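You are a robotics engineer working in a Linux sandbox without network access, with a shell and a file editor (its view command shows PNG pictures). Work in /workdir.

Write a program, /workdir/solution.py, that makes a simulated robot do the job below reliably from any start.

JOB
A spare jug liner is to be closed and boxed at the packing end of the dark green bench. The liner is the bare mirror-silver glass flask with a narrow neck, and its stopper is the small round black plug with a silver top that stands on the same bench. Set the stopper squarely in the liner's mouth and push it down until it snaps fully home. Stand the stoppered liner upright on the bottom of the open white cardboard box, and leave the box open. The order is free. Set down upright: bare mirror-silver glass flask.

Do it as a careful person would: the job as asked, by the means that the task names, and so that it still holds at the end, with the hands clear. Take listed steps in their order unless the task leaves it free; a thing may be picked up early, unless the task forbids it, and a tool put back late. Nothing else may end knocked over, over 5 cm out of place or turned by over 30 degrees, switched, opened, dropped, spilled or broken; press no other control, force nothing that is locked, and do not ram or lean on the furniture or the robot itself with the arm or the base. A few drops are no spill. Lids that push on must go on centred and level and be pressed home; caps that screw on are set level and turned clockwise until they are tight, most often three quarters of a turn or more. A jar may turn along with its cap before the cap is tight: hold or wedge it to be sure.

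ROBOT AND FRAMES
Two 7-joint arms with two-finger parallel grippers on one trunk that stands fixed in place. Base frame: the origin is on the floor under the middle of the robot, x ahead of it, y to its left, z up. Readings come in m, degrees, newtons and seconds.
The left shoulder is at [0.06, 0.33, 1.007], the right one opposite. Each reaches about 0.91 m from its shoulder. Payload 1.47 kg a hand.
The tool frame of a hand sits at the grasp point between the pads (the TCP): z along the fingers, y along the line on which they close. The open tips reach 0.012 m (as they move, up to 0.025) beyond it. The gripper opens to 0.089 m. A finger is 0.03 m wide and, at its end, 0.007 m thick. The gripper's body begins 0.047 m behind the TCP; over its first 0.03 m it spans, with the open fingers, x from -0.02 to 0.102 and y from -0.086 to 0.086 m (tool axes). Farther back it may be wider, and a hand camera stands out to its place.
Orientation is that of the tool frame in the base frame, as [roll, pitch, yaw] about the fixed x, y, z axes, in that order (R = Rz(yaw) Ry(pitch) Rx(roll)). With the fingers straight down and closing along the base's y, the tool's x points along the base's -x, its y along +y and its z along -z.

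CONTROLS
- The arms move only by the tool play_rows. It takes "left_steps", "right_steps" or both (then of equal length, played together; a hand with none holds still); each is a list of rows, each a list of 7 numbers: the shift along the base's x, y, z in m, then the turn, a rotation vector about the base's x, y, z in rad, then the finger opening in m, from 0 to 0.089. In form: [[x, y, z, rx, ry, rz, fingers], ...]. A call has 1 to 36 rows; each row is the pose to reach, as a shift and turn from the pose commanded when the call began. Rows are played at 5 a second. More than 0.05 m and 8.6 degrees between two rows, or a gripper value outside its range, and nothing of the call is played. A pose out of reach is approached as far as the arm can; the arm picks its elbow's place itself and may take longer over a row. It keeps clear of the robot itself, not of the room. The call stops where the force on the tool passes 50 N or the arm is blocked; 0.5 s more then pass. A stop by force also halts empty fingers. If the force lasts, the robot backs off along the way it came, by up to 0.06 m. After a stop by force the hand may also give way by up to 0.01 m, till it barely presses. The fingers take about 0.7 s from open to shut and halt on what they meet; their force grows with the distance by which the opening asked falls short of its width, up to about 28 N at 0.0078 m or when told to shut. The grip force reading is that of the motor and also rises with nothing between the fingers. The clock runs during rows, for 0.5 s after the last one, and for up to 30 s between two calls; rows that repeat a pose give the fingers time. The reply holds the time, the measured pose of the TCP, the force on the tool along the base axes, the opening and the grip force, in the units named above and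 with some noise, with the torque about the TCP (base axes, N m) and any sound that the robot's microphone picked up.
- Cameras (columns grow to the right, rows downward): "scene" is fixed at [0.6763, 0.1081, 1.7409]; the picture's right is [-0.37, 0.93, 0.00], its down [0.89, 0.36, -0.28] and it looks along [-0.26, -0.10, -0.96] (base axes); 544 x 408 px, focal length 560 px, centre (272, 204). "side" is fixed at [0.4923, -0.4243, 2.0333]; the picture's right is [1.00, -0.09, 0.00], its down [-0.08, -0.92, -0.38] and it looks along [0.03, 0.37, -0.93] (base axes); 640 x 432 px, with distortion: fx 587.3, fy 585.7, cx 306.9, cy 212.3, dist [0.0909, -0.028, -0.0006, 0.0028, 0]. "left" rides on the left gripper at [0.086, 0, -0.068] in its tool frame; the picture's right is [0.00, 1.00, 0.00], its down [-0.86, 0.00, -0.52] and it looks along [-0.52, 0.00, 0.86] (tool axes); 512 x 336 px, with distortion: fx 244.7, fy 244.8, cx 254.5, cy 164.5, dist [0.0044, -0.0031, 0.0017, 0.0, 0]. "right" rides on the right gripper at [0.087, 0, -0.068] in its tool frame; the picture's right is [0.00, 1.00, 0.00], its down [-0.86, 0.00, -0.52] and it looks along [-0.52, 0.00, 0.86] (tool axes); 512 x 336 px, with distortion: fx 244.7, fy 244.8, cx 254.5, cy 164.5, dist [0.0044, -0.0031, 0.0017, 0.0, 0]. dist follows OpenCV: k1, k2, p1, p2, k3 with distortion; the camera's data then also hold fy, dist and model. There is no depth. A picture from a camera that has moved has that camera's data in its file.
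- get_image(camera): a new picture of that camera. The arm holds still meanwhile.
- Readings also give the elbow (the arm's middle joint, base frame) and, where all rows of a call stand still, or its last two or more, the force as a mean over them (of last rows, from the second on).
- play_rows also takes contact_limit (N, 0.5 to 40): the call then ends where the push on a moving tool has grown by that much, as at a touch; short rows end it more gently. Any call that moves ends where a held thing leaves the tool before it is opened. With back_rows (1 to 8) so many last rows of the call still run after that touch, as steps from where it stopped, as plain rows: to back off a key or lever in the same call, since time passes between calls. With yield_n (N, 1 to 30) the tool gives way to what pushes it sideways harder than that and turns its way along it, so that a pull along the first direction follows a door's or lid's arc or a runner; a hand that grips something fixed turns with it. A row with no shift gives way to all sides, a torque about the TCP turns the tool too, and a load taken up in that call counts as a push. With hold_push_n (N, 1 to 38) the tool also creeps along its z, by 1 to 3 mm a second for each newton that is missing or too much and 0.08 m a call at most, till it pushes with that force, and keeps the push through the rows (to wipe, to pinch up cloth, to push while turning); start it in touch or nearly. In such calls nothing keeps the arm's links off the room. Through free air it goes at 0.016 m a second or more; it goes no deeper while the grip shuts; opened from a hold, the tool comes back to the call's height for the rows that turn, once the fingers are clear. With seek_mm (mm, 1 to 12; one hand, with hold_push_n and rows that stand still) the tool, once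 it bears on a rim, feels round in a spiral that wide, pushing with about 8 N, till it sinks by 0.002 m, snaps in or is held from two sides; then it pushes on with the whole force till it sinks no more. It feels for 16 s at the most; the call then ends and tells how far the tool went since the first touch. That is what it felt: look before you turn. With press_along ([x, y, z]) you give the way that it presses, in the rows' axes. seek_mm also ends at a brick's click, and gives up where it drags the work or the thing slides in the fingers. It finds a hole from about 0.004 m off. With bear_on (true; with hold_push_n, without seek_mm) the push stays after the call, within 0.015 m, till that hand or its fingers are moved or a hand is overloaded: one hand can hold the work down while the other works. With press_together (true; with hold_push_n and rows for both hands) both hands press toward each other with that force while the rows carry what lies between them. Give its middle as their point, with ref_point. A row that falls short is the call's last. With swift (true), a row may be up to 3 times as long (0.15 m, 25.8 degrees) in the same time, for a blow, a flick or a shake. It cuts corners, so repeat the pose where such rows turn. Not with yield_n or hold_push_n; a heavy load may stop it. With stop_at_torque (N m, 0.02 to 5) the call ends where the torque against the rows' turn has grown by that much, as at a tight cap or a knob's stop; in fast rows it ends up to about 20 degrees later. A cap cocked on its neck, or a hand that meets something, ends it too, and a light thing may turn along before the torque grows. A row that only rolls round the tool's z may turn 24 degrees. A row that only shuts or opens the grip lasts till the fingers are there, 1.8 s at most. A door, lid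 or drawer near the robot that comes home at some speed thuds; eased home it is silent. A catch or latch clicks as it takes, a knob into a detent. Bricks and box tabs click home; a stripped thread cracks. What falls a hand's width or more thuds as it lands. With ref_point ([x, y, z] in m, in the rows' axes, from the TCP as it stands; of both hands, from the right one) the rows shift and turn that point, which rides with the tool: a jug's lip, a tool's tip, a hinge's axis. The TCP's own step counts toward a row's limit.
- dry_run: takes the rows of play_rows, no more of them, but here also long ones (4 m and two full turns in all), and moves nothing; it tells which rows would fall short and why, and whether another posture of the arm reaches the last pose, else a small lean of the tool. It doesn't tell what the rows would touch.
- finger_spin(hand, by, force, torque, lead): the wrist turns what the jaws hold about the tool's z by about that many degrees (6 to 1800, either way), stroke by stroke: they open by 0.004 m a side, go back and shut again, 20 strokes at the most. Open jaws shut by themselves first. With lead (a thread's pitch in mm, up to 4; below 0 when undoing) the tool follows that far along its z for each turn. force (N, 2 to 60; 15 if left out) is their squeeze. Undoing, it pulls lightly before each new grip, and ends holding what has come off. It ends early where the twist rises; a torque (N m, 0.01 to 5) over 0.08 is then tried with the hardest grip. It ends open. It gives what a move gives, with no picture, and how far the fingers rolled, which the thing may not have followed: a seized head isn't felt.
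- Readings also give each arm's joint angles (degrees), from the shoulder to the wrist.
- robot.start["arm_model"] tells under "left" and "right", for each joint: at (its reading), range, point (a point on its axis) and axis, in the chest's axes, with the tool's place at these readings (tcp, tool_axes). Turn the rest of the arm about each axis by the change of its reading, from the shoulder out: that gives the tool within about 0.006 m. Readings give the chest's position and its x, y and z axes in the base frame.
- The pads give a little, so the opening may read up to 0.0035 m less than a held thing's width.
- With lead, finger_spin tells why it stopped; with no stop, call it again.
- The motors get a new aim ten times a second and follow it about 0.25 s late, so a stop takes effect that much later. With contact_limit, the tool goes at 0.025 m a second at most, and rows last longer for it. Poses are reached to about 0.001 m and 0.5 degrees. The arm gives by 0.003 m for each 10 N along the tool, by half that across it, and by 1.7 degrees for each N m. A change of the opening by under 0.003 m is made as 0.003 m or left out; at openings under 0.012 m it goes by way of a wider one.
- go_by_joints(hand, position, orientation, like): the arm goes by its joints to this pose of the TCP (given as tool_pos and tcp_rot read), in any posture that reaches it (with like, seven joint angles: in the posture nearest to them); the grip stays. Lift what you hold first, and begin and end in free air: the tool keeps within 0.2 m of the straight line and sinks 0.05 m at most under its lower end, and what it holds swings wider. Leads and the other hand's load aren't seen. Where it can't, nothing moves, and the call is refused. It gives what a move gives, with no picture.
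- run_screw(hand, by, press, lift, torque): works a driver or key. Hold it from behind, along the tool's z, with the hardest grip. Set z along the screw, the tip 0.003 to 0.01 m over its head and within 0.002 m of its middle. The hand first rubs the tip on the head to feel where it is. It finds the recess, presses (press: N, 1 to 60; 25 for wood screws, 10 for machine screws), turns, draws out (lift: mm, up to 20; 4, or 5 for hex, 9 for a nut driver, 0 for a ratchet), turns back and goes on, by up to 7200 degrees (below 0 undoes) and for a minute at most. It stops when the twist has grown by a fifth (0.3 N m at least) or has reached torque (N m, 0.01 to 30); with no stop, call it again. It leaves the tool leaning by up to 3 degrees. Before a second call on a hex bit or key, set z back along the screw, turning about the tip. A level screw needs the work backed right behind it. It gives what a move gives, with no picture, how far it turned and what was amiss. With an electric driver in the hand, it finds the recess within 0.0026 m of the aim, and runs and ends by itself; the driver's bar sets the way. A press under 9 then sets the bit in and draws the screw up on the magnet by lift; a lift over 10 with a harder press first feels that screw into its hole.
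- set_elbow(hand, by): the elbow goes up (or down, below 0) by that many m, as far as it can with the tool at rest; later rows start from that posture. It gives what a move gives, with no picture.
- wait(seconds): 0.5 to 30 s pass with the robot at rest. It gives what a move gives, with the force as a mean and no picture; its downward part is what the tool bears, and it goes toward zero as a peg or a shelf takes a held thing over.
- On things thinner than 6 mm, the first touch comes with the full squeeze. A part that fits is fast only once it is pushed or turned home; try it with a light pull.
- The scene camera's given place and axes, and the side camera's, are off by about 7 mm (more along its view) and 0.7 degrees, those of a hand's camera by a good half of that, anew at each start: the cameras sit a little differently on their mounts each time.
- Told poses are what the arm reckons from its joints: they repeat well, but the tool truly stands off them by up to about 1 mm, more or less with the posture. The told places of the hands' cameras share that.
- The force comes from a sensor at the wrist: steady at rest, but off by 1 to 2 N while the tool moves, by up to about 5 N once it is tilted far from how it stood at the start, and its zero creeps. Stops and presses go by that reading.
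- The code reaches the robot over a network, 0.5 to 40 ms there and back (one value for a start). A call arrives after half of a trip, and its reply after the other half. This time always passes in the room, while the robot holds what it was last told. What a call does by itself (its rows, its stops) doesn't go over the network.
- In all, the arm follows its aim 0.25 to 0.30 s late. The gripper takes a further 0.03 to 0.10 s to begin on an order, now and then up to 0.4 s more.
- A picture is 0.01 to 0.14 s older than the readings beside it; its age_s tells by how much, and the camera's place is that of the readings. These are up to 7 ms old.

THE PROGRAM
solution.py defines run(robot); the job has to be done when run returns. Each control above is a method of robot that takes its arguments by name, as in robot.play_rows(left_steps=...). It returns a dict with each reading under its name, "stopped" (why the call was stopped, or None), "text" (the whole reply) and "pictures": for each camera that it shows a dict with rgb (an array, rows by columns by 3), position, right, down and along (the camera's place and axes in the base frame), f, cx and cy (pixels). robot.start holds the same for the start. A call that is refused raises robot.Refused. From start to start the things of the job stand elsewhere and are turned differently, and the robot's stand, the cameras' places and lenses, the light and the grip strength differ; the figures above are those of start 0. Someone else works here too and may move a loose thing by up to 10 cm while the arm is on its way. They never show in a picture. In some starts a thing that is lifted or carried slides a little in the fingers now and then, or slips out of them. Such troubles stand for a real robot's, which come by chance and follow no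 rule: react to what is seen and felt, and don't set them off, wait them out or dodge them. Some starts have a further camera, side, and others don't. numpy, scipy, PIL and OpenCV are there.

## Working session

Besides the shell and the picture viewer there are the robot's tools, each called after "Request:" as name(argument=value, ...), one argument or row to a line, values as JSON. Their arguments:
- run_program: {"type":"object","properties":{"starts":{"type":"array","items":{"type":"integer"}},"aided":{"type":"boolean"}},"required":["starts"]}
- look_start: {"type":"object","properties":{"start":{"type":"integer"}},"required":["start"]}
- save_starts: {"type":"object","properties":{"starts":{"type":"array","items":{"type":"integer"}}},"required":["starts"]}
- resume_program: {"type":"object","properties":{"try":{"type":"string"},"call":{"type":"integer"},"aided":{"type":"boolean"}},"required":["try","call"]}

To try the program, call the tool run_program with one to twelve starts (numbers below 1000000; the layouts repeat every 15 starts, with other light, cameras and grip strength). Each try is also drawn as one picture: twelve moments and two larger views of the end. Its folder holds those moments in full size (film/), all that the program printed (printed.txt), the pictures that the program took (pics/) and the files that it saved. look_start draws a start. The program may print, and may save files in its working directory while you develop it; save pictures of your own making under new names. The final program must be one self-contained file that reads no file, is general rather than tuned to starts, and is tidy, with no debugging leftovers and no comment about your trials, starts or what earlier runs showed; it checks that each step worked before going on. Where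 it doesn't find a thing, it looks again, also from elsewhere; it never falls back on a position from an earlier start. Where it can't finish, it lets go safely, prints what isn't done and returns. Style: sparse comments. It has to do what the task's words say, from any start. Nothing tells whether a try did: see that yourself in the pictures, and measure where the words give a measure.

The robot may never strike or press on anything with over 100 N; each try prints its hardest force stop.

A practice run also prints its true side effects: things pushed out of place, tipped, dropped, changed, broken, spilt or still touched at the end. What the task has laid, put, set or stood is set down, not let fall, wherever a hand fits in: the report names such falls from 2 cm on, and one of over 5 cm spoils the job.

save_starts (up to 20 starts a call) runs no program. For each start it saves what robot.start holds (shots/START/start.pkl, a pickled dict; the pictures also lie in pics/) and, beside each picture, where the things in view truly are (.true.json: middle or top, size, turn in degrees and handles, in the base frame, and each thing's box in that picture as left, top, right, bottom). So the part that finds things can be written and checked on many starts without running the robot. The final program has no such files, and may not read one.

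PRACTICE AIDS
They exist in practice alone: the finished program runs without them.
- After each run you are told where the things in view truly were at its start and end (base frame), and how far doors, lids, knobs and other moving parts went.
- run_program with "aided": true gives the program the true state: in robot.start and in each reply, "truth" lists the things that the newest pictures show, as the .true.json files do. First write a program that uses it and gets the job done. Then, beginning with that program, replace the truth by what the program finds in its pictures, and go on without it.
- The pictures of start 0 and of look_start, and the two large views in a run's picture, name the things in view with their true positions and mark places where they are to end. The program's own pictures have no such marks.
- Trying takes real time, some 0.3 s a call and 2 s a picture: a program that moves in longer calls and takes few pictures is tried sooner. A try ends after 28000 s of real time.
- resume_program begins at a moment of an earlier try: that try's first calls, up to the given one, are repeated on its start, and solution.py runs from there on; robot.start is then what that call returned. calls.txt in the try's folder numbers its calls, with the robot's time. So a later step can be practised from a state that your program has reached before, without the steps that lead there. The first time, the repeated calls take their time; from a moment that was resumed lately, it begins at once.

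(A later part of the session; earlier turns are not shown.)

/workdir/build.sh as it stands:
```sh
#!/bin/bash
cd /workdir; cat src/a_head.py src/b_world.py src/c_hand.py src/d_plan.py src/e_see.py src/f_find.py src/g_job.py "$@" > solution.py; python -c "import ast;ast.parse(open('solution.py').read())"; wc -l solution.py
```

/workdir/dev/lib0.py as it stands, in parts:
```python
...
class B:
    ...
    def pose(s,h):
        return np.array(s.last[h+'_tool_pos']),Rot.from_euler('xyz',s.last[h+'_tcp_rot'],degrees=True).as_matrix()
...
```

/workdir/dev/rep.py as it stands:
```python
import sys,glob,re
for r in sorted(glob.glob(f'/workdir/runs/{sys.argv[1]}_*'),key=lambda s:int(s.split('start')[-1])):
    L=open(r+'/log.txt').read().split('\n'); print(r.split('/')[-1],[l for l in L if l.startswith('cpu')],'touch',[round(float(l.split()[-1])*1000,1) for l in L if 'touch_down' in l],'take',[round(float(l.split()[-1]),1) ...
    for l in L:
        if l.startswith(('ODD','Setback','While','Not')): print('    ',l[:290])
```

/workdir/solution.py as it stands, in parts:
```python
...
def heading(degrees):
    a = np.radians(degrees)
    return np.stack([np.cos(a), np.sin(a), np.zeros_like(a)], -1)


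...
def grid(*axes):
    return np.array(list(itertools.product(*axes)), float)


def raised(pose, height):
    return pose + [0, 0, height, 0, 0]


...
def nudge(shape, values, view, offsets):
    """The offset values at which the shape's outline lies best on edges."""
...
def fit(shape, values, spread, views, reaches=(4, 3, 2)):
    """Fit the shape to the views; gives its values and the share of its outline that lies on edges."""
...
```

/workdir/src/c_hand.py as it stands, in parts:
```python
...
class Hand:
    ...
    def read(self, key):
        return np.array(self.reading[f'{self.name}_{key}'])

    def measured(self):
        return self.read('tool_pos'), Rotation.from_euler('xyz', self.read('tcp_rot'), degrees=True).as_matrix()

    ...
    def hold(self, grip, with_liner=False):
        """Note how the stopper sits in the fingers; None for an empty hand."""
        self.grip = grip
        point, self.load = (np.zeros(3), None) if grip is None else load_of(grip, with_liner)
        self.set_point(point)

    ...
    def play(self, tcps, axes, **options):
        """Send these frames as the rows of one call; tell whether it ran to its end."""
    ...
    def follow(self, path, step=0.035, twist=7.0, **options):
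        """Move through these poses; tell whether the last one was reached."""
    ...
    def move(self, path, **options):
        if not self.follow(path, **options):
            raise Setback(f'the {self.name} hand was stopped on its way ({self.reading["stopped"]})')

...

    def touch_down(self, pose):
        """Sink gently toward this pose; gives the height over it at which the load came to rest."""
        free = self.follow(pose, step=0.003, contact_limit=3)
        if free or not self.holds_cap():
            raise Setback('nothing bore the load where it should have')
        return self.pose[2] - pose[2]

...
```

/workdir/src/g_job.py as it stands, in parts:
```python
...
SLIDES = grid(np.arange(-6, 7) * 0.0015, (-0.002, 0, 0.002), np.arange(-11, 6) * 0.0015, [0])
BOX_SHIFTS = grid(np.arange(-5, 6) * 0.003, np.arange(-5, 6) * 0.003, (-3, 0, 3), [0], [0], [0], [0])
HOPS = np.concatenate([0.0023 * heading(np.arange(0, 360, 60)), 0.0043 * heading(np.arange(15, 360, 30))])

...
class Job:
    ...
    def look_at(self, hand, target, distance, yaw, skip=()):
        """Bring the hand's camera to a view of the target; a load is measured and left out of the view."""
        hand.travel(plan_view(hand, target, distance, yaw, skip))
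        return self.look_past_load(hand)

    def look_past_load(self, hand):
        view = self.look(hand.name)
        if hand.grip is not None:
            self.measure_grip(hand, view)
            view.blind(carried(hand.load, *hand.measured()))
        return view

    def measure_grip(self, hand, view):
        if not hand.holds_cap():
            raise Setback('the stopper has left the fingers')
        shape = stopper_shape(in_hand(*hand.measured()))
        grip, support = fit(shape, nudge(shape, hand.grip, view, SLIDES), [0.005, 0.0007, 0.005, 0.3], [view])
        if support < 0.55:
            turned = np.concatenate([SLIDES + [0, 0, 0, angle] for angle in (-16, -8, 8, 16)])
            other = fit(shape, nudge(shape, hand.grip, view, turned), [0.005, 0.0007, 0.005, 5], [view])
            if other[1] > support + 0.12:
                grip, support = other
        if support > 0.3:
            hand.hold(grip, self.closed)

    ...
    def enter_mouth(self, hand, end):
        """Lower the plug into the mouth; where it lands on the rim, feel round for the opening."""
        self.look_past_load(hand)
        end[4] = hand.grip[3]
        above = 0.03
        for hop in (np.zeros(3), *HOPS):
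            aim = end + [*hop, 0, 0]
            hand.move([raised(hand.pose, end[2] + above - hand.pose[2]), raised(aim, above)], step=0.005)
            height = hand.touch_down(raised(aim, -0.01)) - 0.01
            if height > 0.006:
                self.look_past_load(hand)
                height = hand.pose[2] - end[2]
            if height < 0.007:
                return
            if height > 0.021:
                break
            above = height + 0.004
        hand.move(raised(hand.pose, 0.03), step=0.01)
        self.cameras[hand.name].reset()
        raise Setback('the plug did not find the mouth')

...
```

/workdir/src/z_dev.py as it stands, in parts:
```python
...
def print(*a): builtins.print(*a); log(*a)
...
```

```bash
cd /workdir; python - <<'E'
import re
p='src/g_job.py'; s=open(p).read()
old=s[s.index("        grip, support = fit(shape, nudge(shape, hand.grip, view, SLIDES), [0.005, 0.0007, 0.005, 0.3], [view])"):s.index("        if support > 0.3:\n            hand.hold(grip, self.closed)")]
new='''
        def match(turned, spread):
            start = nudge(shape, hand.grip + [0, 0, 0, turned], view, SLIDES)
            return fit(shape, start, [0.005, 0.0007, 0.005, spread], [view])

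        grip, support = match(0, 0.01)
        if support < 0.55 or np.linalg.norm(grip[:3]) > 0.003:
            other = max((match(turned, 3) for turned in range(-15, 16, 3)), key=lambda found: found[1])
            if other[1] > support + 0.06:
                grip, support = other
'''
s=s.replace(old,new)
old=s[s.index("        self.look_past_load(hand)\n        end[4] = hand.grip[3]"):s.index("            height = hand.touch_down(raised(aim, -0.01)) - 0.01")]
new='''        above = 0.021
        self.look_past_load(hand)
        hand.follow(raised(np.append(end[:4], hand.grip[3]), above), step=0.005, contact_limit=3)
        self.look_past_load(hand)
        for hop in HOPS:
            aim = np.array([*(end[:3] + hop), end[3], hand.grip[3]])
            hand.move([raised(hand.pose, end[2] + above - hand.pose[2]), raised(aim, above)], step=0.005)
            hand.trim()
'''
s=s.replace(old,new)
s=s.replace("HOPS = np.concatenate([0.0023 * heading(np.arange(0, 360, 60)), 0.0043 * heading(np.arange(15, 360, 30))])",
"HOPS = sorted(0.0016 * grid(range(-3, 4), range(-3, 4)) @ heading([0, 60]), key=np.linalg.norm)[:31]")
open(p,'w').write(s)
p='src/c_hand.py'; s=open(p).read()
s=s.replace('''    def touch_down(self, pose):''','''    def trim(self):
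        """Take out what the tool stands off its aim."""
        wanted, self.aim = self.aim, self.measured()
        self.play([wanted[0]] * 2, [wanted[1]] * 2)

    def touch_down(self, pose):''')
open(p,'w').write(s)
E
./build.sh src/z_dev.py; python -c "
import solution as s; print(s.np.linalg.norm(s.HOPS,axis=1).round(4))"; rm -f log.txt
```

```text
1296 solution.py
[0.     0.0016 0.0016 0.0016 0.0016 0.0016 0.0016 0.0028 0.0028 0.0028 0.0028 0.0028 0.0028 0.0032 0.0032 0.0032 0.0032 0.0032 0.0032 0.0042 0.0042 0.0042 0.0042 0.0042 0.0042 0.0042 0.0042 0.0042
 0.0042 0.0042 0.0042]
```

Request:
run_program(
  starts=[0,7,20,21,22,23,24,25,26,27,28,29],
  aided=true,
)

```text
start 0: the program ran to its end; ended at 158 s after 87 calls; force stops 0; side effects: none; picture: runs/015_start0/film.png
truly, at the start (base frame, m): bare glass liner middle [0.611, 0.119, 0.825], turned -22.0 degrees; gift box top [0.606, -0.138, 0.753], turned 128.0 degrees; jug box back flap middle [0.536, -0.193, 1.002], turned to 25.0 degrees (shut -90.0, open 35.0); jug box right flap middle [0.534, -0.046, 0.993], turned to 40.0 degrees (shut -90.0, open 40.0); jug box front flap middle [0.68, -0.08, 0.998], turned to 35.0 degrees (shut -90.0, open 35.0); jug box left flap middle [0.678, -0.23, 0.993], turned to 40.0 degrees (shut -90.0, open 40.0); jug box middle [0.606, -0.138, 0.859], turned 128.0 degrees; jug stopper middle [0.6, 0.24, 0.777], turned -90.0 degrees
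truly, at the end (base frame, m): bare glass liner middle [0.604, -0.138, 0.828], turned 18.0 degrees; gift box top [0.606, -0.138, 0.753], turned 128.0 degrees; jug box back flap middle [0.536, -0.193, 1.002], turned to 25.0 degrees (shut -90.0, open 35.0); jug box right flap middle [0.534, -0.046, 0.993], turned to 40.0 degrees (shut -90.0, open 40.0); jug box left flap middle [0.678, -0.23, 0.993], turned to 40.0 degrees (shut -90.0, open 40.0); jug stopper middle [0.604, -0.138, 0.919], turned -47.0 degrees
truly, parts that move: jug box back flap turns from -90 (shut) to 35 (open) degrees: 25 at the start, 25 to 25 on the way, 25 at the end; jug box right flap turns from -90 (shut) to 40 (open) degrees: 40 at the start, 40 to 40 on the way, 40 at the end; jug box front flap turns from -90 (shut) to 35 (open) degrees: 35 at the start, 35 to 35 on the way, 35 at the end; jug box left flap turns from -90 (shut) to 40 (open) degrees: 40 at the start, 40 to 40 on the way, 40 at the end
Done: the stoppered liner stands upright in the open box.

start 7: the program ran to its end; ended at 165 s after 87 calls; force stops 0; side effects: none; picture: runs/015_start7/film.png
truly, at the start (base frame, m): bare glass liner middle [0.608, -0.06, 0.825], turned 50.0 degrees; gift box top [0.597, -0.315, 0.753], turned -14.0 degrees; jug box left flap middle [0.484, -0.287, 0.993], turned to 40.0 degrees (shut -90.0, open 40.0); jug box back flap middle [0.619, -0.229, 1.002], turned to 25.0 degrees (shut -90.0, open 35.0); jug box front flap middle [0.574, -0.406, 0.998], turned to 35.0 degrees (shut -90.0, open 35.0); jug stopper middle [0.6, 0.14, 0.777], turned -90.0 degrees; jug box middle [0.597, -0.315, 0.859], turned -14.0 degrees; jug box right flap middle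 [0.71, -0.344, 0.993], turned to 40.0 degrees (shut -90.0, open 40.0); silicone seal ring middle [0.748, 0.281, 0.922], turned -127.0 degrees; vacuum jug middle [0.743, 0.266, 0.852], turned 70.0 degrees; silicone seal ring middle [0.699, 0.428, 0.923], turned 50.0 degrees; vacuum jug's liner middle [0.748, 0.281, 0.844], turned -127.0 degrees; vacuum jug middle [0.708, 0.415, 0.852], turned 125.0 degrees; vacuum jug's liner middle [0.699, 0.428, 0.845], turned 50.0 degrees; leak test card middle [0.73, 0.1, 0.75], turned -93.0 degrees
truly, at the end (base frame, m): bare glass liner middle [0.598, -0.315, 0.828], turned 10.0 degrees; jug box left flap middle [0.484, -0.287, 0.993], turned to 40.0 degrees (shut -90.0, open 40.0); jug box front flap middle [0.574, -0.406, 0.998], turned to 35.0 degrees (shut -90.0, open 35.0); jug box back flap middle [0.619, -0.229, 1.002], turned to 25.0 degrees (shut -90.0, open 35.0); jug stopper middle [0.598, -0.315, 0.919], turned -149.0 degrees; jug box middle [0.597, -0.315, 0.859], turned -14.0 degrees; jug box right flap middle [0.71, -0.344, 0.993], turned to 40.0 degrees (shut -90.0, open 40.0); silicone seal ring middle [0.699, 0.428, 0.923], turned 50.0 degrees
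truly, parts that move: jug box left flap turns from -90 (shut) to 40 (open) degrees: 40 at the start, 40 to 40 on the way, 40 at the end; jug box back flap turns from -90 (shut) to 35 (open) degrees: 25 at the start, 25 to 25 on the way, 25 at the end; jug box front flap turns from -90 (shut) to 35 (open) degrees: 35 at the start, 35 to 35 on the way, 35 at the end; jug box right flap turns from -90 (shut) to 40 (open) degrees: 40 at the start, 40 to 40 on the way, 40 at the end
Done: the stoppered liner stands upright in the open box.

start 20: the program ran to its end; ended at 208 s after 108 calls; force stops 0; side effects: gift box front flap was changed; picture: runs/015_start20/film.png
truly, at the start (base frame, m): bare glass liner middle [0.511, -0.023, 0.825], turned -88.0 degrees; gift box top [0.549, -0.223, 0.753], turned -61.0 degrees; jug box left flap middle [0.493, -0.121, 0.993], turned to 40.0 degrees (shut -90.0, open 40.0); jug box front flap middle [0.466, -0.268, 0.998], turned to 35.0 degrees (shut -90.0, open 35.0); jug box back flap middle [0.627, -0.18, 1.002], turned to 25.0 degrees (shut -90.0, open 35.0); jug box right flap middle [0.605, -0.325, 0.993], turned to 40.0 degrees (shut -90.0, open 40.0); jug box middle [0.549, -0.223, 0.859], turned -61.0 degrees; jug stopper middle [0.55, 0.14, 0.777], turned -90.0 degrees; silicone seal ring middle [0.698, 0.281, 0.922], turned -127.0 degrees; vacuum jug middle [0.693, 0.266, 0.852], turned 70.0 degrees
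truly, at the end (base frame, m): bare glass liner middle [0.58, -0.212, 0.828], turned 9.0 degrees; jug box front flap middle [0.478, -0.262, 0.985], turned to 63.7 degrees (shut -90.0, open 35.0); jug box left flap middle [0.523, -0.111, 0.993], turned to 40.0 degrees (shut -90.0, open 40.0); jug box right flap middle [0.624, -0.322, 0.993], turned to 40.0 degrees (shut -90.0, open 40.0); jug stopper middle [0.58, -0.212, 0.919], turned -5.0 degrees; jug box back flap middle [0.654, -0.178, 1.002], turned to 25.0 degrees (shut -90.0, open 35.0); silicone seal ring middle [0.649, 0.428, 0.923], turned 50.0 degrees; jug box middle [0.573, -0.216, 0.859], turned -65.0 degrees; silicone seal ring middle [0.698, 0.281, 0.922], turned -127.0 degrees; vacuum jug middle [0.658, 0.415, 0.852], turned 125.0 degrees
truly, parts that move: jug box left flap turns from -90 (shut) to 40 (open) degrees: 40 at the start, 40 to 40 on the way, 40 at the end; jug box front flap turns from -90 (shut) to 35 (open) degrees: 35 at the start, 35 to 63.7 on the way, 63.7 at the end; jug box back flap turns from -90 (shut) to 35 (open) degrees: 25 at the start, 25 to 25 on the way, 25 at the end; jug box right flap turns from -90 (shut) to 40 (open) degrees: 40 at the start, 40 to 40 on the way, 40 at the end
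Setback: the right hand was stopped on its way (None).
Done: the stoppered liner stands upright in the open box.

start 21: the program ran to its end; ended at 162 s after 87 calls; force stops 0; side effects: none; picture: runs/015_start21/film.png
truly, at the start (base frame, m): bare glass liner middle [0.6, 0.027, 0.825], turned -144.0 degrees; gift box top [0.619, -0.216, 0.753], turned -67.0 degrees; jug box front flap middle [0.533, -0.254, 0.998], turned to 35.0 degrees (shut -90.0, open 35.0); jug box left flap middle [0.572, -0.109, 0.993], turned to 40.0 degrees (shut -90.0, open 40.0); jug box back flap middle [0.7, -0.181, 1.002], turned to 25.0 degrees (shut -90.0, open 35.0); jug box middle [0.619, -0.216, 0.859], turned -67.0 degrees; jug box right flap middle [0.665, -0.323, 0.993], turned to 40.0 degrees (shut -90.0, open 40.0); jug stopper middle [0.55, 0.24, 0.777], turned -90.0 degrees
truly, at the end (base frame, m): bare glass liner middle [0.618, -0.218, 0.828], turned -135.0 degrees; gift box top [0.619, -0.216, 0.753], turned -67.0 degrees; jug box front flap middle [0.533, -0.254, 0.998], turned to 35.0 degrees (shut -90.0, open 35.0); jug box left flap middle [0.572, -0.109, 0.993], turned to 40.0 degrees (shut -90.0, open 40.0); jug box right flap middle [0.665, -0.323, 0.993], turned to 40.0 degrees (shut -90.0, open 40.0); jug stopper middle [0.618, -0.218, 0.919], turned -56.0 degrees; jug box back flap middle [0.7, -0.181, 1.002], turned to 25.0 degrees (shut -90.0, open 35.0); silicone seal ring middle [0.698, 0.381, 0.922], turned -127.0 degrees; jug box middle [0.619, -0.216, 0.859], turned -67.0 degrees; silicone seal ring middle [0.649, 0.528, 0.923], turned 50.0 degrees
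truly, parts that move: jug box front flap turns from -90 (shut) to 35 (open) degrees: 35 at the start, 35 to 35 on the way, 35 at the end; jug box left flap turns from -90 (shut) to 40 (open) degrees: 40 at the start, 40 to 40 on the way, 40 at the end; jug box back flap turns from -90 (shut) to 35 (open) degrees: 25 at the start, 25 to 25 on the way, 25 at the end; jug box right flap turns from -90 (shut) to 40 (open) degrees: 40 at the start, 40 to 40 on the way, 40 at the end
Done: the stoppered liner stands upright in the open box.

start 22: the program ran to its end; ended at 162 s after 86 calls; force stops 0; side effects: none; picture: runs/015_start22/film.png
truly, at the start (base frame, m): bare glass liner middle [0.608, -0.06, 0.825], turned 50.0 degrees; gift box top [0.597, -0.315, 0.753], turned -14.0 degrees; jug box left flap middle [0.484, -0.287, 0.993], turned to 40.0 degrees (shut -90.0, open 40.0); jug box back flap middle [0.619, -0.229, 1.002], turned to 25.0 degrees (shut -90.0, open 35.0); jug box front flap middle [0.574, -0.406, 0.998], turned to 35.0 degrees (shut -90.0, open 35.0); jug stopper middle [0.6, 0.14, 0.777], turned -90.0 degrees; jug box middle [0.597, -0.315, 0.859], turned -14.0 degrees; jug box right flap middle [0.71, -0.344, 0.993], turned to 40.0 degrees (shut -90.0, open 40.0); silicone seal ring middle [0.748, 0.281, 0.922], turned -127.0 degrees; vacuum jug middle [0.743, 0.266, 0.852], turned 70.0 degrees; vacuum jug's liner middle [0.748, 0.281, 0.844], turned -127.0 degrees; leak test card middle [0.73, 0.1, 0.75], turned -93.0 degrees; silicone seal ring middle [0.699, 0.428, 0.923], turned 50.0 degrees; vacuum jug middle [0.708, 0.415, 0.852], turned 125.0 degrees; jug base middle [0.748, 0.281, 0.759], turned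 70.0 degrees
truly, at the end (base frame, m): bare glass liner middle [0.598, -0.314, 0.828], turned 40.0 degrees; jug box left flap middle [0.484, -0.287, 0.993], turned to 40.0 degrees (shut -90.0, open 40.0); jug box front flap middle [0.574, -0.406, 0.998], turned to 35.0 degrees (shut -90.0, open 35.0); jug box back flap middle [0.619, -0.229, 1.002], turned to 25.0 degrees (shut -90.0, open 35.0); jug stopper middle [0.598, -0.314, 0.919], turned -116.0 degrees; jug box middle [0.597, -0.315, 0.859], turned -14.0 degrees; jug box right flap middle [0.71, -0.344, 0.993], turned to 40.0 degrees (shut -90.0, open 40.0); silicone seal ring middle [0.699, 0.428, 0.923], turned 50.0 degrees
truly, parts that move: jug box left flap turns from -90 (shut) to 40 (open) degrees: 40 at the start, 40 to 40 on the way, 40 at the end; jug box back flap turns from -90 (shut) to 35 (open) degrees: 25 at the start, 25 to 25 on the way, 25 at the end; jug box front flap turns from -90 (shut) to 35 (open) degrees: 35 at the start, 35 to 35 on the way, 35 at the end; jug box right flap turns from -90 (shut) to 40 (open) degrees: 40 at the start, 40 to 40 on the way, 40 at the end
Done: the stoppered liner stands upright in the open box.

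start 23: the program ran to its end; ended at 148 s after 83 calls; force stops 0; side effects: liner tipped; picture: runs/015_start23/film.png
truly, at the start (base frame, m): bare glass liner middle [0.583, 0.077, 0.825], turned 167.0 degrees; gift box top [0.729, -0.223, 0.753], turned 99.0 degrees; jug box back flap middle [0.641, -0.237, 1.002], turned to 25.0 degrees (shut -90.0, open 35.0); jug box right flap middle [0.711, -0.108, 0.993], turned to 40.0 degrees (shut -90.0, open 40.0); jug stopper middle [0.6, 0.24, 0.777], turned -90.0 degrees; jug box left flap middle [0.747, -0.338, 0.993], turned to 40.0 degrees (shut -90.0, open 40.0)
truly, at the end (base frame, m): bare glass liner middle [0.596, 0.007, 0.796], turned -167.0 degrees; gift box top [0.729, -0.223, 0.753], turned 99.0 degrees; jug box back flap middle [0.641, -0.237, 1.002], turned to 25.0 degrees (shut -90.0, open 35.0); jug box left flap middle [0.747, -0.338, 0.993], turned to 40.0 degrees (shut -90.0, open 40.0)
truly, parts that move: jug box back flap turns from -90 (shut) to 35 (open) degrees: 25 at the start, 25 to 25 on the way, 25 at the end; jug box right flap turns from -90 (shut) to 40 (open) degrees: 40 at the start, 40 to 40 on the way, 40 at the end; jug box left flap turns from -90 (shut) to 40 (open) degrees: 40 at the start, 40 to 40 on the way, 40 at the end; jug box front flap turns from -90 (shut) to 35 (open) degrees: 35 at the start, 35 to 35 on the way, 35 at the end
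Setback: a thing is not where it was seen before.
Setback: the liner was not found.
Setback: the liner was not found.
Setback: dev limit.
Setback: dev limit.
Setback: dev limit.
Setback: dev limit.
Not done: the liner is not stoppered and not standing in the box (dev limit).

start 24: the program ran to its end; ended at 179 s after 90 calls; force stops 0; side effects: none; picture: runs/015_start24/film.png
truly, at the start (base frame, m): bare glass liner middle [0.553, 0.019, 0.825], turned -6.0 degrees; gift box top [0.675, -0.176, 0.753], turned -72.0 degrees; jug box front flap middle [0.585, -0.205, 0.998], turned to 35.0 degrees (shut -90.0, open 35.0); jug box left flap middle [0.639, -0.065, 0.993], turned to 40.0 degrees (shut -90.0, open 40.0); jug stopper middle [0.6, 0.24, 0.777], turned -90.0 degrees; jug box right flap middle [0.711, -0.287, 0.993], turned to 40.0 degrees (shut -90.0, open 40.0); jug box middle [0.675, -0.176, 0.859], turned -72.0 degrees; jug box back flap middle [0.759, -0.149, 1.002], turned to 25.0 degrees (shut -90.0, open 35.0); silicone seal ring middle [0.748, 0.381, 0.922], turned -127.0 degrees; vacuum jug middle [0.743, 0.366, 0.852], turned 70.0 degrees; vacuum jug's liner middle [0.748, 0.381, 0.844], turned -127.0 degrees
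truly, at the end (base frame, m): bare glass liner middle [0.674, -0.175, 0.828], turned -177.0 degrees; jug box front flap middle [0.585, -0.205, 0.998], turned to 35.0 degrees (shut -90.0, open 35.0); jug box right flap middle [0.711, -0.287, 0.993], turned to 40.0 degrees (shut -90.0, open 40.0); jug box left flap middle [0.639, -0.065, 0.993], turned to 40.0 degrees (shut -90.0, open 40.0); jug stopper middle [0.674, -0.175, 0.919], turned -74.0 degrees
truly, parts that move: jug box front flap turns from -90 (shut) to 35 (open) degrees: 35 at the start, 35 to 35 on the way, 35 at the end; jug box left flap turns from -90 (shut) to 40 (open) degrees: 40 at the start, 40 to 40 on the way, 40 at the end; jug box right flap turns from -90 (shut) to 40 (open) degrees: 40 at the start, 40 to 40 on the way, 40 at the end; jug box back flap turns from -90 (shut) to 35 (open) degrees: 25 at the start, 25 to 25 on the way, 25 at the end
Done: the stoppered liner stands upright in the open box.

start 25: the program ran to its end; ended at 145 s after 83 calls; force stops 0; side effects: liner tipped; picture: runs/015_start25/film.png
truly, at the start (base frame, m): bare glass liner middle [0.592, 0.069, 0.825], turned -108.0 degrees; gift box top [0.702, -0.226, 0.753], turned -22.0 degrees; jug box left flap middle [0.594, -0.183, 0.993], turned to 40.0 degrees (shut -90.0, open 40.0); jug box front flap middle [0.667, -0.314, 0.998], turned to 35.0 degrees (shut -90.0, open 35.0); jug box back flap middle [0.735, -0.144, 1.002], turned to 25.0 degrees (shut -90.0, open 35.0); jug box middle [0.702, -0.226, 0.859], turned -22.0 degrees; jug box right flap middle [0.811, -0.269, 0.993], turned to 40.0 degrees (shut -90.0, open 40.0); jug stopper middle [0.6, 0.24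, 0.777], turned -90.0 degrees
truly, at the end (base frame, m): bare glass liner middle [0.58, -0.005, 0.796], turned 176.0 degrees; gift box top [0.702, -0.226, 0.753], turned -22.0 degrees; jug box left flap middle [0.594, -0.183, 0.993], turned to 40.0 degrees (shut -90.0, open 40.0); jug box front flap middle [0.667, -0.314, 0.998], turned to 35.0 degrees (shut -90.0, open 35.0)
truly, parts that move: jug box left flap turns from -90 (shut) to 40 (open) degrees: 40 at the start, 40 to 40 on the way, 40 at the end; jug box front flap turns from -90 (shut) to 35 (open) degrees: 35 at the start, 35 to 35 on the way, 35 at the end; jug box back flap turns from -90 (shut) to 35 (open) degrees: 25 at the start, 25 to 25 on the way, 25 at the end; jug box right flap turns from -90 (shut) to 40 (open) degrees: 40 at the start, 40 to 40 on the way, 40 at the end
Setback: a thing is not where it was seen before.
Setback: the liner was not found.
Setback: the liner was not found.
Setback: dev limit.
Setback: dev limit.
Setback: dev limit.
Setback: dev limit.
Not done: the liner is not stoppered and not standing in the box (dev limit).

start 26: the program ran to its end; ended at 170 s after 92 calls; force stops 0; side effects: none; picture: runs/015_start26/film.png
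truly, at the start (base frame, m): bare glass liner middle [0.546, -0.02, 0.825], turned 167.0 degrees; gift box top [0.646, -0.279, 0.753], turned 81.0 degrees; jug box back flap middle [0.558, -0.265, 1.002], turned to 25.0 degrees (shut -90.0, open 35.0); jug box right flap middle [0.665, -0.164, 0.993], turned to 40.0 degrees (shut -90.0, open 40.0); jug box left flap middle [0.627, -0.394, 0.993], turned to 40.0 degrees (shut -90.0, open 40.0); jug box middle [0.646, -0.279, 0.859], turned 81.0 degrees; jug box front flap middle [0.739, -0.294, 0.998], turned to 35.0 degrees (shut -90.0, open 35.0); jug stopper middle [0.6, 0.19, 0.777], turned -90.0 degrees
truly, at the end (base frame, m): bare glass liner middle [0.646, -0.278, 0.828], turned 34.0 degrees; jug box back flap middle [0.558, -0.265, 1.002], turned to 25.0 degrees (shut -90.0, open 35.0); jug box left flap middle [0.627, -0.394, 0.993], turned to 40.0 degrees (shut -90.0, open 40.0); jug stopper middle [0.646, -0.278, 0.919], turned 118.0 degrees; jug box right flap middle [0.665, -0.164, 0.993], turned to 40.0 degrees (shut -90.0, open 40.0); jug box front flap middle [0.739, -0.294, 0.998], turned to 35.0 degrees (shut -90.0, open 35.0); jug box middle [0.646, -0.279, 0.859], turned 81.0 degrees
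truly, parts that move: jug box back flap turns from -90 (shut) to 35 (open) degrees: 25 at the start, 25 to 25 on the way, 25 at the end; jug box right flap turns from -90 (shut) to 40 (open) degrees: 40 at the start, 40 to 40 on the way, 40 at the end; jug box left flap turns from -90 (shut) to 40 (open) degrees: 40 at the start, 40 to 40 on the way, 40 at the end; jug box front flap turns from -90 (shut) to 35 (open) degrees: 35 at the start, 35 to 35 on the way, 35 at the end
Done: the stoppered liner stands upright in the open box.

start 27: the program ran to its end; ended at 182 s after 89 calls; force stops 0; side effects: none; picture: runs/015_start27/film.png
truly, at the start (base frame, m): bare glass liner middle [0.564, 0.005, 0.825], turned 118.0 degrees; gift box top [0.617, -0.202, 0.753], turned 161.0 degrees; jug box right flap middle [0.507, -0.165, 0.993], turned to 40.0 degrees (shut -90.0, open 40.0); jug box back flap middle [0.588, -0.286, 1.002], turned to 25.0 degrees (shut -90.0, open 35.0); jug stopper middle [0.6, 0.14, 0.777], turned -90.0 degrees; jug box front flap middle [0.647, -0.113, 0.998], turned to 35.0 degrees (shut -90.0, open 35.0); vacuum jug middle [0.743, 0.266, 0.852], turned 70.0 degrees; vacuum jug middle [0.708, 0.415, 0.852], turned 125.0 degrees; jug box middle [0.617, -0.202, 0.859], turned 161.0 degrees; packing paper middle [0.664, 0.39, 0.75], its own corners [[0.514, 0.57, 0.75], [0.514, 0.21, 0.75], [0.814, 0.21, 0.75], [0.814, 0.57, 0.75]], 100% lying open; jug box left flap middle [0.727, -0.24, 0.993], turned to 40.0 degrees (shut -90.0, open 40.0); leak test card middle [0.73, 0.1, 0.75], turned -93.0 degrees; jug base middle [0.748, 0.281, 0.759], turned 70.0 degrees; jug base middle [0.698, 0.428, 0.759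], turned 125.0 degrees
truly, at the end (base frame, m): bare glass liner middle [0.615, -0.201, 0.828], turned -173.0 degrees; jug box right flap middle [0.507, -0.165, 0.993], turned to 40.0 degrees (shut -90.0, open 40.0); jug box back flap middle [0.588, -0.286, 1.002], turned to 25.0 degrees (shut -90.0, open 35.0); jug stopper middle [0.615, -0.201, 0.919], turned -169.0 degrees; jug box front flap middle [0.647, -0.113, 0.998], turned to 35.0 degrees (shut -90.0, open 35.0); jug box left flap middle [0.727, -0.24, 0.993], turned to 40.0 degrees (shut -90.0, open 40.0); jug box middle [0.617, -0.202, 0.859], turned 161.0 degrees
truly, parts that move: jug box right flap turns from -90 (shut) to 40 (open) degrees: 40 at the start, 40 to 40 on the way, 40 at the end; jug box back flap turns from -90 (shut) to 35 (open) degrees: 25 at the start, 25 to 25 on the way, 25 at the end; jug box front flap turns from -90 (shut) to 35 (open) degrees: 35 at the start, 35 to 35 on the way, 35 at the end; jug box left flap turns from -90 (shut) to 40 (open) degrees: 40 at the start, 40 to 40 on the way, 40 at the end
Done: the stoppered liner stands upright in the open box.

start 28: the program ran to its end; ended at 142 s after 79 calls; force stops 0; side effects: none; picture: runs/015_start28/film.png
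truly, at the start (base frame, m): bare glass liner middle [0.6, -0.054, 0.825], turned -125.0 degrees; gift box top [0.598, -0.309, 0.753], turned -133.0 degrees; jug box front flap middle [0.529, -0.245, 0.998], turned to 35.0 degrees (shut -90.0, open 35.0); jug box right flap middle [0.518, -0.394, 0.993], turned to 40.0 degrees (shut -90.0, open 40.0); jug stopper middle [0.55, 0.14, 0.777], turned -90.0 degrees; jug box left flap middle [0.678, -0.224, 0.993], turned to 40.0 degrees (shut -90.0, open 40.0); jug box back flap middle [0.662, -0.37, 1.002], turned to 25.0 degrees (shut -90.0, open 35.0); silicone seal ring middle [0.698, 0.281, 0.922], turned -127.0 degrees; jug box middle [0.598, -0.309, 0.859], turned -133.0 degrees; vacuum jug middle [0.693, 0.266, 0.852], turned 70.0 degrees
truly, at the end (base frame, m): bare glass liner middle [0.598, -0.311, 0.828], turned -150.0 degrees; gift box top [0.598, -0.309, 0.753], turned -133.0 degrees; jug box right flap middle [0.518, -0.394, 0.993], turned to 40.0 degrees (shut -90.0, open 40.0); jug box front flap middle [0.529, -0.245, 0.998], turned to 35.0 degrees (shut -90.0, open 35.0); jug stopper middle [0.598, -0.311, 0.919], turned -116.0 degrees; jug box back flap middle [0.662, -0.37, 1.002], turned to 25.0 degrees (shut -90.0, open 35.0); jug box left flap middle [0.678, -0.224, 0.993], turned to 40.0 degrees (shut -90.0, open 40.0); silicone seal ring middle [0.649, 0.428, 0.923], turned 50.0 degrees; jug box middle [0.598, -0.309, 0.859], turned -133.0 degrees; silicone seal ring middle [0.698, 0.281, 0.922], turned -127.0 degrees; vacuum jug middle [0.658, 0.415, 0.852], turned 125.0 degrees
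truly, parts that move: jug box front flap turns from -90 (shut) to 35 (open) degrees: 35 at the start, 35 to 35 on the way, 35 at the end; jug box right flap turns from -90 (shut) to 40 (open) degrees: 40 at the start, 40 to 40 on the way, 40 at the end; jug box left flap turns from -90 (shut) to 40 (open) degrees: 40 at the start, 40 to 40 on the way, 40 at the end; jug box back flap turns from -90 (shut) to 35 (open) degrees: 25 at the start, 25 to 25 on the way, 25 at the end
Done: the stoppered liner stands upright in the open box.

start 29: the program ran to its end; ended at 172 s after 88 calls; force stops 0; side effects: none; picture: runs/015_start29/film.png
truly, at the start (base frame, m): bare glass liner middle [0.601, 0.069, 0.825], turned -100.0 degrees; gift box top [0.689, -0.237, 0.753], turned 180.0 degrees; jug box right flap middle [0.572, -0.237, 0.993], turned to 40.0 degrees (shut -90.0, open 40.0); jug stopper middle [0.6, 0.19, 0.777], turned -90.0 degrees; jug box front flap middle [0.689, -0.143, 0.998], turned to 35.0 degrees (shut -90.0, open 35.0); silicone seal ring middle [0.748, 0.331, 0.922], turned -127.0 degrees; vacuum jug middle [0.743, 0.316, 0.852], turned 70.0 degrees; jug box back flap middle [0.688, -0.326, 1.002], turned to 25.0 degrees (shut -90.0, open 35.0); vacuum jug's liner middle [0.748, 0.331, 0.844], turned -127.0 degrees; silicone seal ring middle [0.699, 0.478, 0.923], turned 50.0 degrees; jug box middle [0.689, -0.237, 0.859], turned 180.0 degrees; vacuum jug middle [0.708, 0.465, 0.852], turned 125.0 degrees; leak test card middle [0.73, 0.15, 0.75], turned -93.0 degrees; vacuum jug's liner middle [0.699, 0.478, 0.845], turned 50.0 degrees; packing paper middle [0.664, 0.44, 0.75], its own corners [[0.514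, 0.62, 0.75], [0.514, 0.26, 0.75], [0.814, 0.26, 0.75], [0.814, 0.62, 0.75]], 100% lying open; jug base middle [0.748, 0.331, 0.759], turned 70.0 degrees
truly, at the end (base frame, m): bare glass liner middle [0.689, -0.237, 0.828], turned -53.0 degrees; gift box top [0.689, -0.237, 0.753], turned 180.0 degrees; jug box right flap middle [0.572, -0.237, 0.993], turned to 40.0 degrees (shut -90.0, open 40.0); jug box back flap middle [0.688, -0.326, 1.002], turned to 25.0 degrees (shut -90.0, open 35.0); jug box front flap middle [0.689, -0.143, 0.998], turned to 35.0 degrees (shut -90.0, open 35.0); jug stopper middle [0.689, -0.237, 0.919], turned -37.0 degrees
truly, parts that move: jug box right flap turns from -90 (shut) to 40 (open) degrees: 40 at the start, 40 to 40 on the way, 40 at the end; jug box front flap turns from -90 (shut) to 35 (open) degrees: 35 at the start, 35 to 35 on the way, 35 at the end; jug box back flap turns from -90 (shut) to 35 (open) degrees: 25 at the start, 25 to 25 on the way, 25 at the end; jug box left flap turns from -90 (shut) to 40 (open) degrees: 40 at the start, 40 to 40 on the way, 40 at the end
Done: the stoppered liner stands upright in the open box.
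```

```bash
cd /workdir; python dev/rep.py 015 | grep -v "dev limit"
```

```text
015_start0 ['cpu 14.411255531'] touch [11.5, 12.5] take [0.9, 3.2] press ['True'] free ['l21', 'l21', 'l22', 'r16', 'r18', 'r18'] minsup 0.57 [0.38, 0.72, 0.82]
015_start7 ['cpu 16.496106297'] touch [11.1, 12.8] take [0.5, 2.4] press ['True'] free ['l29', 'l29', 'l28', 'r15', 'r15', 'r15'] minsup 0.32 [0.72, 0.74, 0.86]
     ODD 35 63.4 jug stopper [0.6, 0.14, 0.792] [0.626, -0.055, 0.995] tilt 6 yaw -90.0 -104.0 L [0.5998, 0.1395, 0.8106] [0.6225, -0.0569, 1.0222] R [0.3299, -0.33, 1.1503] [0.3298, -0.3302, 1.1503] [0.003 0.    0.018] [0.003 0.001 0.027]
015_start20 ['cpu 22.267320022'] touch [12.6, 14.2] take [0.4, 2.7] press ['True'] free ['r25', 'r27', 'r27', 'r12', 'l12', 'r11', 'l11', 'l12', 'l12'] minsup 0.21 [0.6, 0.67, 0.75, 0.64, 0.73, 0.72]
     ODD 28 50.2 jug box [0.549, -0.223, 0.859] [0.573, -0.216, 0.859] tilt 0 yaw -61.0 -64.0 L [0.33, 0.3298, 1.1498] [0.33, 0.3298, 1.1498] R [0.5775, 0.1243, 0.8706] [0.5499, 0.1404, 0.8461] [ 0.444 -0.396  0.289] [ 0.429 -0.417  0.289]
     ODD 38 64.9 jug stopper [0.505, -0.018, 1.03] [0.513, -0.024, 0.948] tilt 2 yaw -96.0 -102.0 L [0.3301, 0.3296, 1.1498] [0.33, 0.3298, 1.1498] R [0.5095, -0.0224, 1.0482] [0.5117, -0.0234, 0.9747] [0.006 0.    0.018] [0.007 0.    0.026]
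     Setback: the right hand was stopped on its way (None).
015_start21 ['cpu 14.993623444'] touch [11.6, 12.5] take [0.6, 2.8] press ['True'] free ['l25', 'l30', 'l30', 'r16', 'r13', 'r13'] minsup 0.64 [0.54, 0.77, 0.77]
015_start22 ['cpu 13.620410718'] touch [11.1, 12.5] take [0.5, 2.8] press ['True'] free ['l29', 'l29', 'l29', 'r16', 'r15', 'r15'] minsup 0.64 [0.51, 0.62, 0.77]
015_start23 ['cpu 14.856354531'] touch [19.5] take [0.3] press [] free ['l30', 'l30', 'l30'] minsup 0.13 [0.8, 0.84, 0.49, 0.83, 0.47]
     ODD 26 48.5 bare glass liner [0.583, 0.077, 0.825] [0.596, 0.007, 0.796] tilt 90 yaw 167.0 -167.0 L [0.599, 0.0963, 0.9812] [0.6067, 0.2652, 0.8706] R [0.3301, -0.3295, 1.1499] [0.3302, -0.3295, 1.1499] [0.296 0.378 0.323] [0.226 0.366 0.352]
     Setback: a thing is not where it was seen before.
     Setback: the liner was not found.
     Setback: the liner was not found.
     ODD 77 135.4 jug stopper [0.601, 0.24, 0.812] [0.601, 0.24, 0.778] tilt 0 yaw -55.0 -53.0 L [0.6006, 0.2397, 0.8313] [0.5996, 0.2394, 0.8039] R [0.3305, -0.3304, 1.1501] [0.3305, -0.3303, 1.15] [-0.    -0.     0.019] [-0.001 -0.001  0.026]
015_start24 ['cpu 15.067161539'] touch [11.9, 12.7] take [0.7, 2.9] press ['True'] free ['l21', 'l21', 'l23', 'r16', 'r14', 'r14'] minsup 0.69 [0.63, 0.77, 0.65]
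015_start25 ['cpu 14.037973685'] touch [11.6] take [0.7] press [] free ['l30', 'l30', 'l30'] minsup 0.12 [0.51, 0.62, 0.47, 0.59, 0.49]
     ODD 26 48.3 bare glass liner [0.592, 0.069, 0.825] [0.58, -0.005, 0.796] tilt 90 yaw -108.0 176.0 L [0.6151, 0.0809, 0.9815] [0.6225, 0.2468, 0.8704] R [0.3297, -0.3297, 1.1497] [0.3297, -0.3296, 1.1497] [0.286 0.381 0.326] [0.221 0.345 0.355]
     Setback: a thing is not where it was seen before.
     Setback: the liner was not found.
     Setback: the liner was not found.
015_start26 ['cpu 16.431338759'] touch [22.8, 11.4, 13.3] take [0.6, 2.9] press ['True'] free ['l30', 'l30', 'l30', 'r16', 'r13', 'r13'] minsup 0.17 [0.66, 0.69, 0.67]
     ODD 36 63.5 jug stopper [0.599, 0.19, 0.792] [0.561, -0.014, 0.976] tilt 0 yaw -90.0 -105.0 L [0.5998, 0.1902, 0.8103] [0.5616, -0.0142, 1.0047] R [0.3304, -0.3301, 1.1499] [0.3303, -0.3301, 1.1499] [0.001 0.    0.018] [0.001 0.    0.029]
015_start27 ['cpu 13.149804672'] touch [11.0, 12.3] take [0.7, 3.0] press ['True'] free ['l28', 'l20', 'l27', 'r20', 'r19', 'r19'] minsup 0.63 [0.56, 0.67, 0.75]
015_start28 ['cpu 14.227162935'] touch [11.3, 12.0] take [0.7, 2.7] press ['True'] free ['r30', 'r30', 'r26', 'r16', 'r18', 'r18'] minsup 0.68 [0.53, 0.66, 0.73]
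015_start29 ['cpu 13.487351869'] touch [10.6, 12.9] take [0.4, 2.9] press ['True'] free ['l24', 'l25', 'l25', 'r19', 'r20', 'r20'] minsup 0.31 [0.48, 0.67, 0.81]
     ODD 35 65.9 jug stopper [0.6, 0.19, 0.778] [0.6, 0.191, 0.79] tilt 0 yaw -90.0 -89.0 L [0.6004, 0.19, 0.7957] [0.6004, 0.1904, 0.8112] R [0.3299, -0.3298, 1.15] [0.3299, -0.3298, 1.15] [ 0.    -0.     0.018] [0.001 0.    0.021]
     ODD 39 72.7 jug stopper [0.612, 0.056, 0.983] [0.602, 0.068, 0.949] tilt 0 yaw -85.0 -85.0 L [0.6127, 0.0558, 1.0043] [0.6025, 0.0675, 0.9774] R [0.3299, -0.3298, 1.15] [0.3299, -0.3297, 1.15] [ 0.001 -0.     0.021] [ 0.001 -0.     0.028]
```

View /workdir/runs/015_start23/film.png

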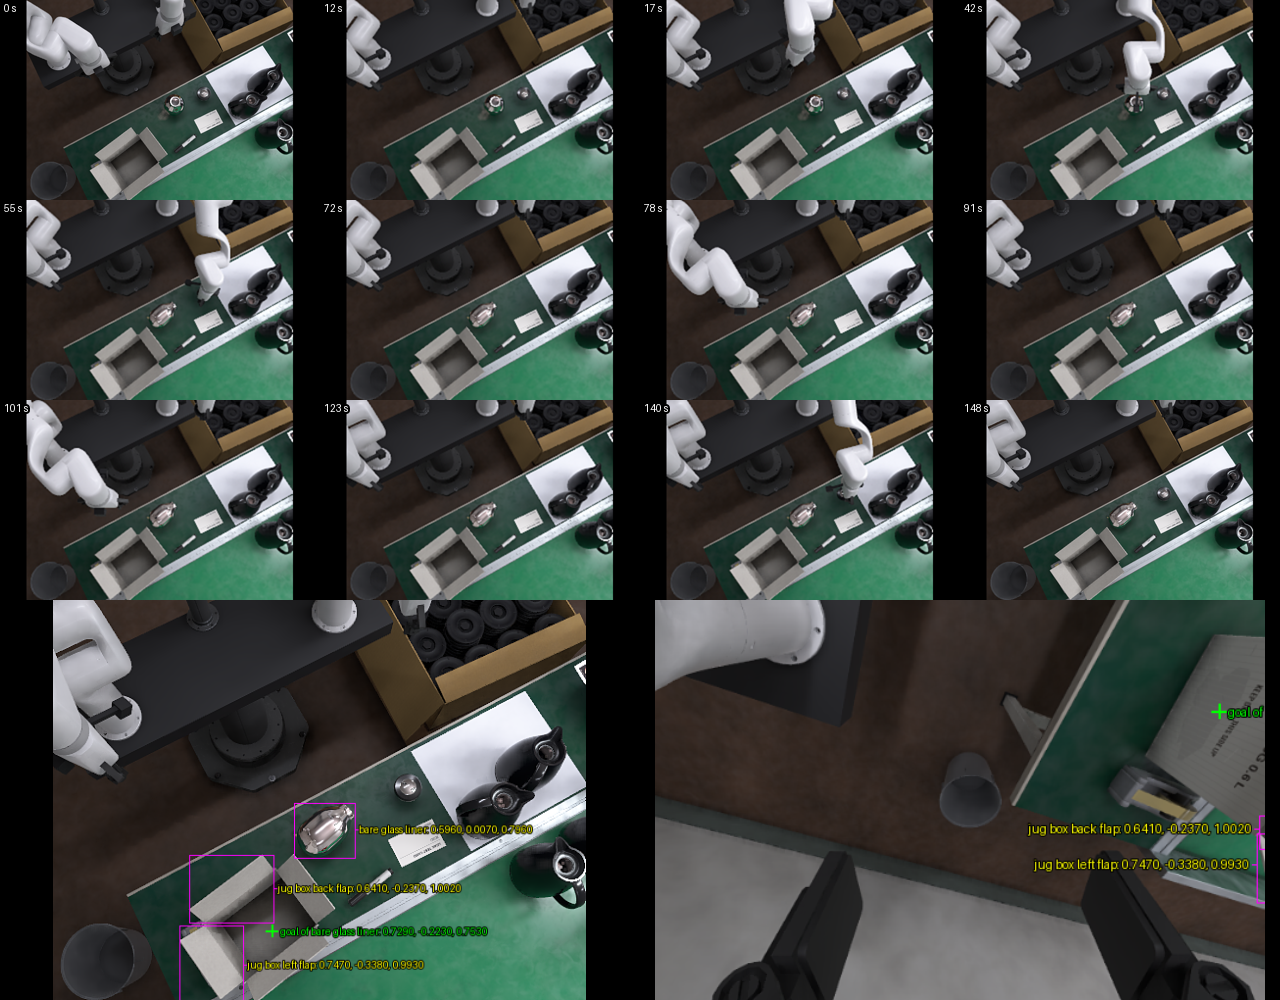

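```bash
cd /workdir; for r in 012_start3 013_start3; do ls runs/$r runs/$r/pics | head -40 | tr '\n' ' '; echo; cat runs/$r/printed.txt | head -40 | cut -c1-220; tail -30 runs/$r/solution.py; done; grep -n "plan_view\|locate" runs/015_start23/log.txt | head -12 | cut -c1-150;  grep -n "plan_view\|locate" runs/015_start25/log.txt | head -12| cut -c1-150; grep ODD runs/011_start3/log.txt
```

```text
runs/012_start3: calls.txt film film.png pics printed.txt solution.py  runs/012_start3/pics: 032_left.json 032_left.png 
46.8 [0.6006, 0.0767, 0.9705] [-0.3, 0.0, -0.1] [0.2492, 0.3171, 1.2371] [([0.569, 0.012, 0.819], 47)] None
47.5 [0.603, 0.0908, 0.9601] [-0.1, -0.1, 0.2] [0.2471, 0.324, 1.2391] [([0.565, -0.004, 0.796], 90)] None
48.3 [0.6053, 0.1049, 0.9487] [0.4, -0.7, 0.1] [0.2448, 0.329, 1.2398] [([0.565, -0.004, 0.796], 90)] None
49.2 [0.6076, 0.1198, 0.9365] [-0.1, -0.1, 0.0] [0.2442, 0.3341, 1.241] [([0.565, -0.004, 0.796], 90)] None
50.7 [0.6099, 0.133, 0.9268] [0.1, -0.4, 0.0] [0.2451, 0.3421, 1.24] [([0.565, -0.004, 0.796], 90)] None
51.6 [0.613, 0.1475, 0.9152] [-0.1, -0.6, 0.0] [0.2451, 0.347, 1.239] [([0.565, -0.004, 0.796], 90)] None
52.5 [0.6157, 0.1619, 0.9043] [0.1, -0.5, 0.1] [0.245, 0.3509, 1.2389] [([0.565, -0.004, 0.796], 90)] None
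53.4 [0.6172, 0.1763, 0.8931] [0.0, -0.1, -0.3] [0.246, 0.356, 1.2378] [([0.565, -0.004, 0.796], 90)] None
54.3 [0.6196, 0.1906, 0.8822] [0.1, -0.2, -0.2] [0.2469, 0.36, 1.2369] [([0.565, -0.004, 0.796], 90)] None
55.2 [0.6229, 0.2045, 0.8719] [0.1, -0.1, -0.2] [0.2478, 0.3651, 1.235] [([0.565, -0.004, 0.796], 90)] None
import numpy as np
def run(robot):
    d=np.array([0.6228-.5985,0.2052-.0626,0.8711-.9812,0,0,np.radians(13.5)])/10
    for k in range(10):
        r=robot.play_rows(left_steps=[[*d.tolist(),0.089]])
        L=[t for t in r.get('truth',[]) if t['name']=='bare glass liner']
        print(r['t'],r['left_tool_pos'],r['left_force'],r['left_elbow'],[(t['centre'],t['tilt']) for t in L],r.get('heard'))
runs/013_start3: calls.txt film film.png pics printed.txt solution.py  runs/013_start3/pics: 033_left.json 033_left.png 034_scene.json 034_scene.png 035_scene.json 035_scene.png 036_scene.json 036_scene.png 037_scene.json 037_scene.png 038_scene.json 038_scene.png 039_scene.json 039_scene.png 040_scene.json 040_scene.png 041_scene.json 041_scene.png 042_scene.json 042_scene.png 043_scene.json 043_scene.png 044_scene.json 044_scene.png 045_scene.json 045_scene.png 046_scene.json 046_scene.png 047_scene.json 047_scene.png 048_scene.json 
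None [([0.576, 0.051, 0.825], 0)] None
None [([0.576, 0.051, 0.825], 0)] None
None [([0.576, 0.051, 0.825], 0)] None
None [([0.576, 0.051, 0.825], 0)] None
None [([0.576, 0.051, 0.825], 0)] None
None [([0.576, 0.051, 0.825], 0)] None
None [([0.576, 0.051, 0.825], 0)] None
None [([0.576, 0.051, 0.825], 0)] None
None [([0.576, 0.051, 0.825], 0)] None
None [([0.576, 0.051, 0.825], 0)] None
None [([0.576, 0.051, 0.825], 0)] None
None [([0.576, 0.051, 0.825], 0)] None
None [([0.576, 0.051, 0.825], 0)] None
None [([0.576, 0.051, 0.825], 0)] None
None [([0.576, 0.051, 0.825], 0)] None
None [([0.576, 0.051, 0.825], 0)] None
import numpy as np, time
def run(robot):
    for k in range(16):
        r=robot.get_image(camera='scene')
        L=[t for t in r.get('truth',[]) if t['name']=='bare glass liner']
        print(r.get('t'),[(t['centre'],t['tilt']) for t in L],r.get('heard'))
        time.sleep(0.08)
1:[8] plan_view [ 0.5628  0.2271  1.1551 34.0957  0.    ]
2:[10] plan_view [ 0.4584  0.0637  1.1551 12.659   0.    ]
3:[13] plan_view [ 0.4756 -0.0002  1.1551 -6.8798  0.    ]
4:[15] plan_view [  0.5156  -0.1889   1.1551 -29.2979   0.    ]
11:[18] plan_view [  0.5688   0.0576   0.9813 249.4032   0.    ]
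13:[21] locate (array([0.5789, 0.0747, 0.7499]), array([-0.    ,  0.0006, -0.0042, -0.0006,  0.0001,  0.0001]))
14:[21] plan_view [  0.5566   0.0882   0.9812 148.7904   0.    ]
16:[23] locate (array([0.5823, 0.0766, 0.75  ]), array([ 0.0023, -0.0015, -0.0055,  0.0009,  0.0015,  0.0002]))
17:[23] plan_view [ 0.5993  0.0963  0.9813 49.1018  0.    ]
19:[25] locate (array([0.5824, 0.0766, 0.75  ]), array([ 0.0022, -0.0017, -0.005 ,  0.0009,  0.0016,  0.0002]))
21:[25] plan_view [ 0.6065  0.2651  0.8711 65.2126  0.    ]
24:[27] locate (array([0.5994, 0.2397, 0.75  ]), array([ 0.0022, -0.0016, -0.0052,  0.001 ,  0.0016,  0.0002]))
1:[8] plan_view [ 0.5629  0.2271  1.1551 34.1138  0.    ]
2:[10] plan_view [ 0.4584  0.0636  1.1551 12.6801  0.    ]
3:[13] plan_view [ 0.4756 -0.0002  1.1551 -6.8686  0.    ]
4:[15] plan_view [  0.5155  -0.189    1.1551 -29.28     0.    ]
11:[18] plan_view [  0.5784   0.0418   0.9813 248.4436   0.    ]
13:[21] locate (array([0.5904, 0.0705, 0.75  ]), array([-0.    , -0.0001,  0.0005,  0.0001,  0.    ,  0.    ]))
14:[21] plan_view [  0.568    0.0839   0.9814 148.9328   0.    ]
16:[23] locate (array([0.5924, 0.0686, 0.75  ]), array([ 0.0023,  0.0008,  0.0008, -0.0004,  0.0014,  0.0002]))
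17:[23] plan_view [ 0.6152  0.0811  0.9813 28.8548  0.    ]
19:[25] locate (array([0.5923, 0.0685, 0.75  ]), array([ 0.0024,  0.0008,  0.0013, -0.0004,  0.0014,  0.0002]))
21:[25] plan_view [ 0.623   0.2465  0.8711 24.8561  0.    ]
24:[27] locate (array([0.6005, 0.2393, 0.7499]), array([ 0.0024,  0.0009,  0.0008, -0.0005,  0.0011, -0.    ]))
ODD 26 48.5 bare glass liner [0.576, 0.051, 0.825] [0.565, -0.004, 0.796] tilt 90 yaw -152.0 175.0 L [0.598, 0.0626, 0.9808] [0.6226, 0.2055, 0.8705] R [0.3298, -0.3294, 1.1504] [0.3299, -0.3293, 1.1504] [0.273 0.362 0.324] [0.225 0.333 0.354]
ODD 41 71.2 jug stopper [0.59, 0.059, 1.095] [0.33, 0.33, 1.087] tilt 0 yaw -97.0 -54.0 L [0.5902, 0.0582, 1.1154] [0.3294, 0.3301, 1.1155] R [0.3299, -0.3294, 1.1504] [0.33, -0.3295, 1.1502] [-0.     0.001  0.02 ] [-0.    -0.001  0.029]
```

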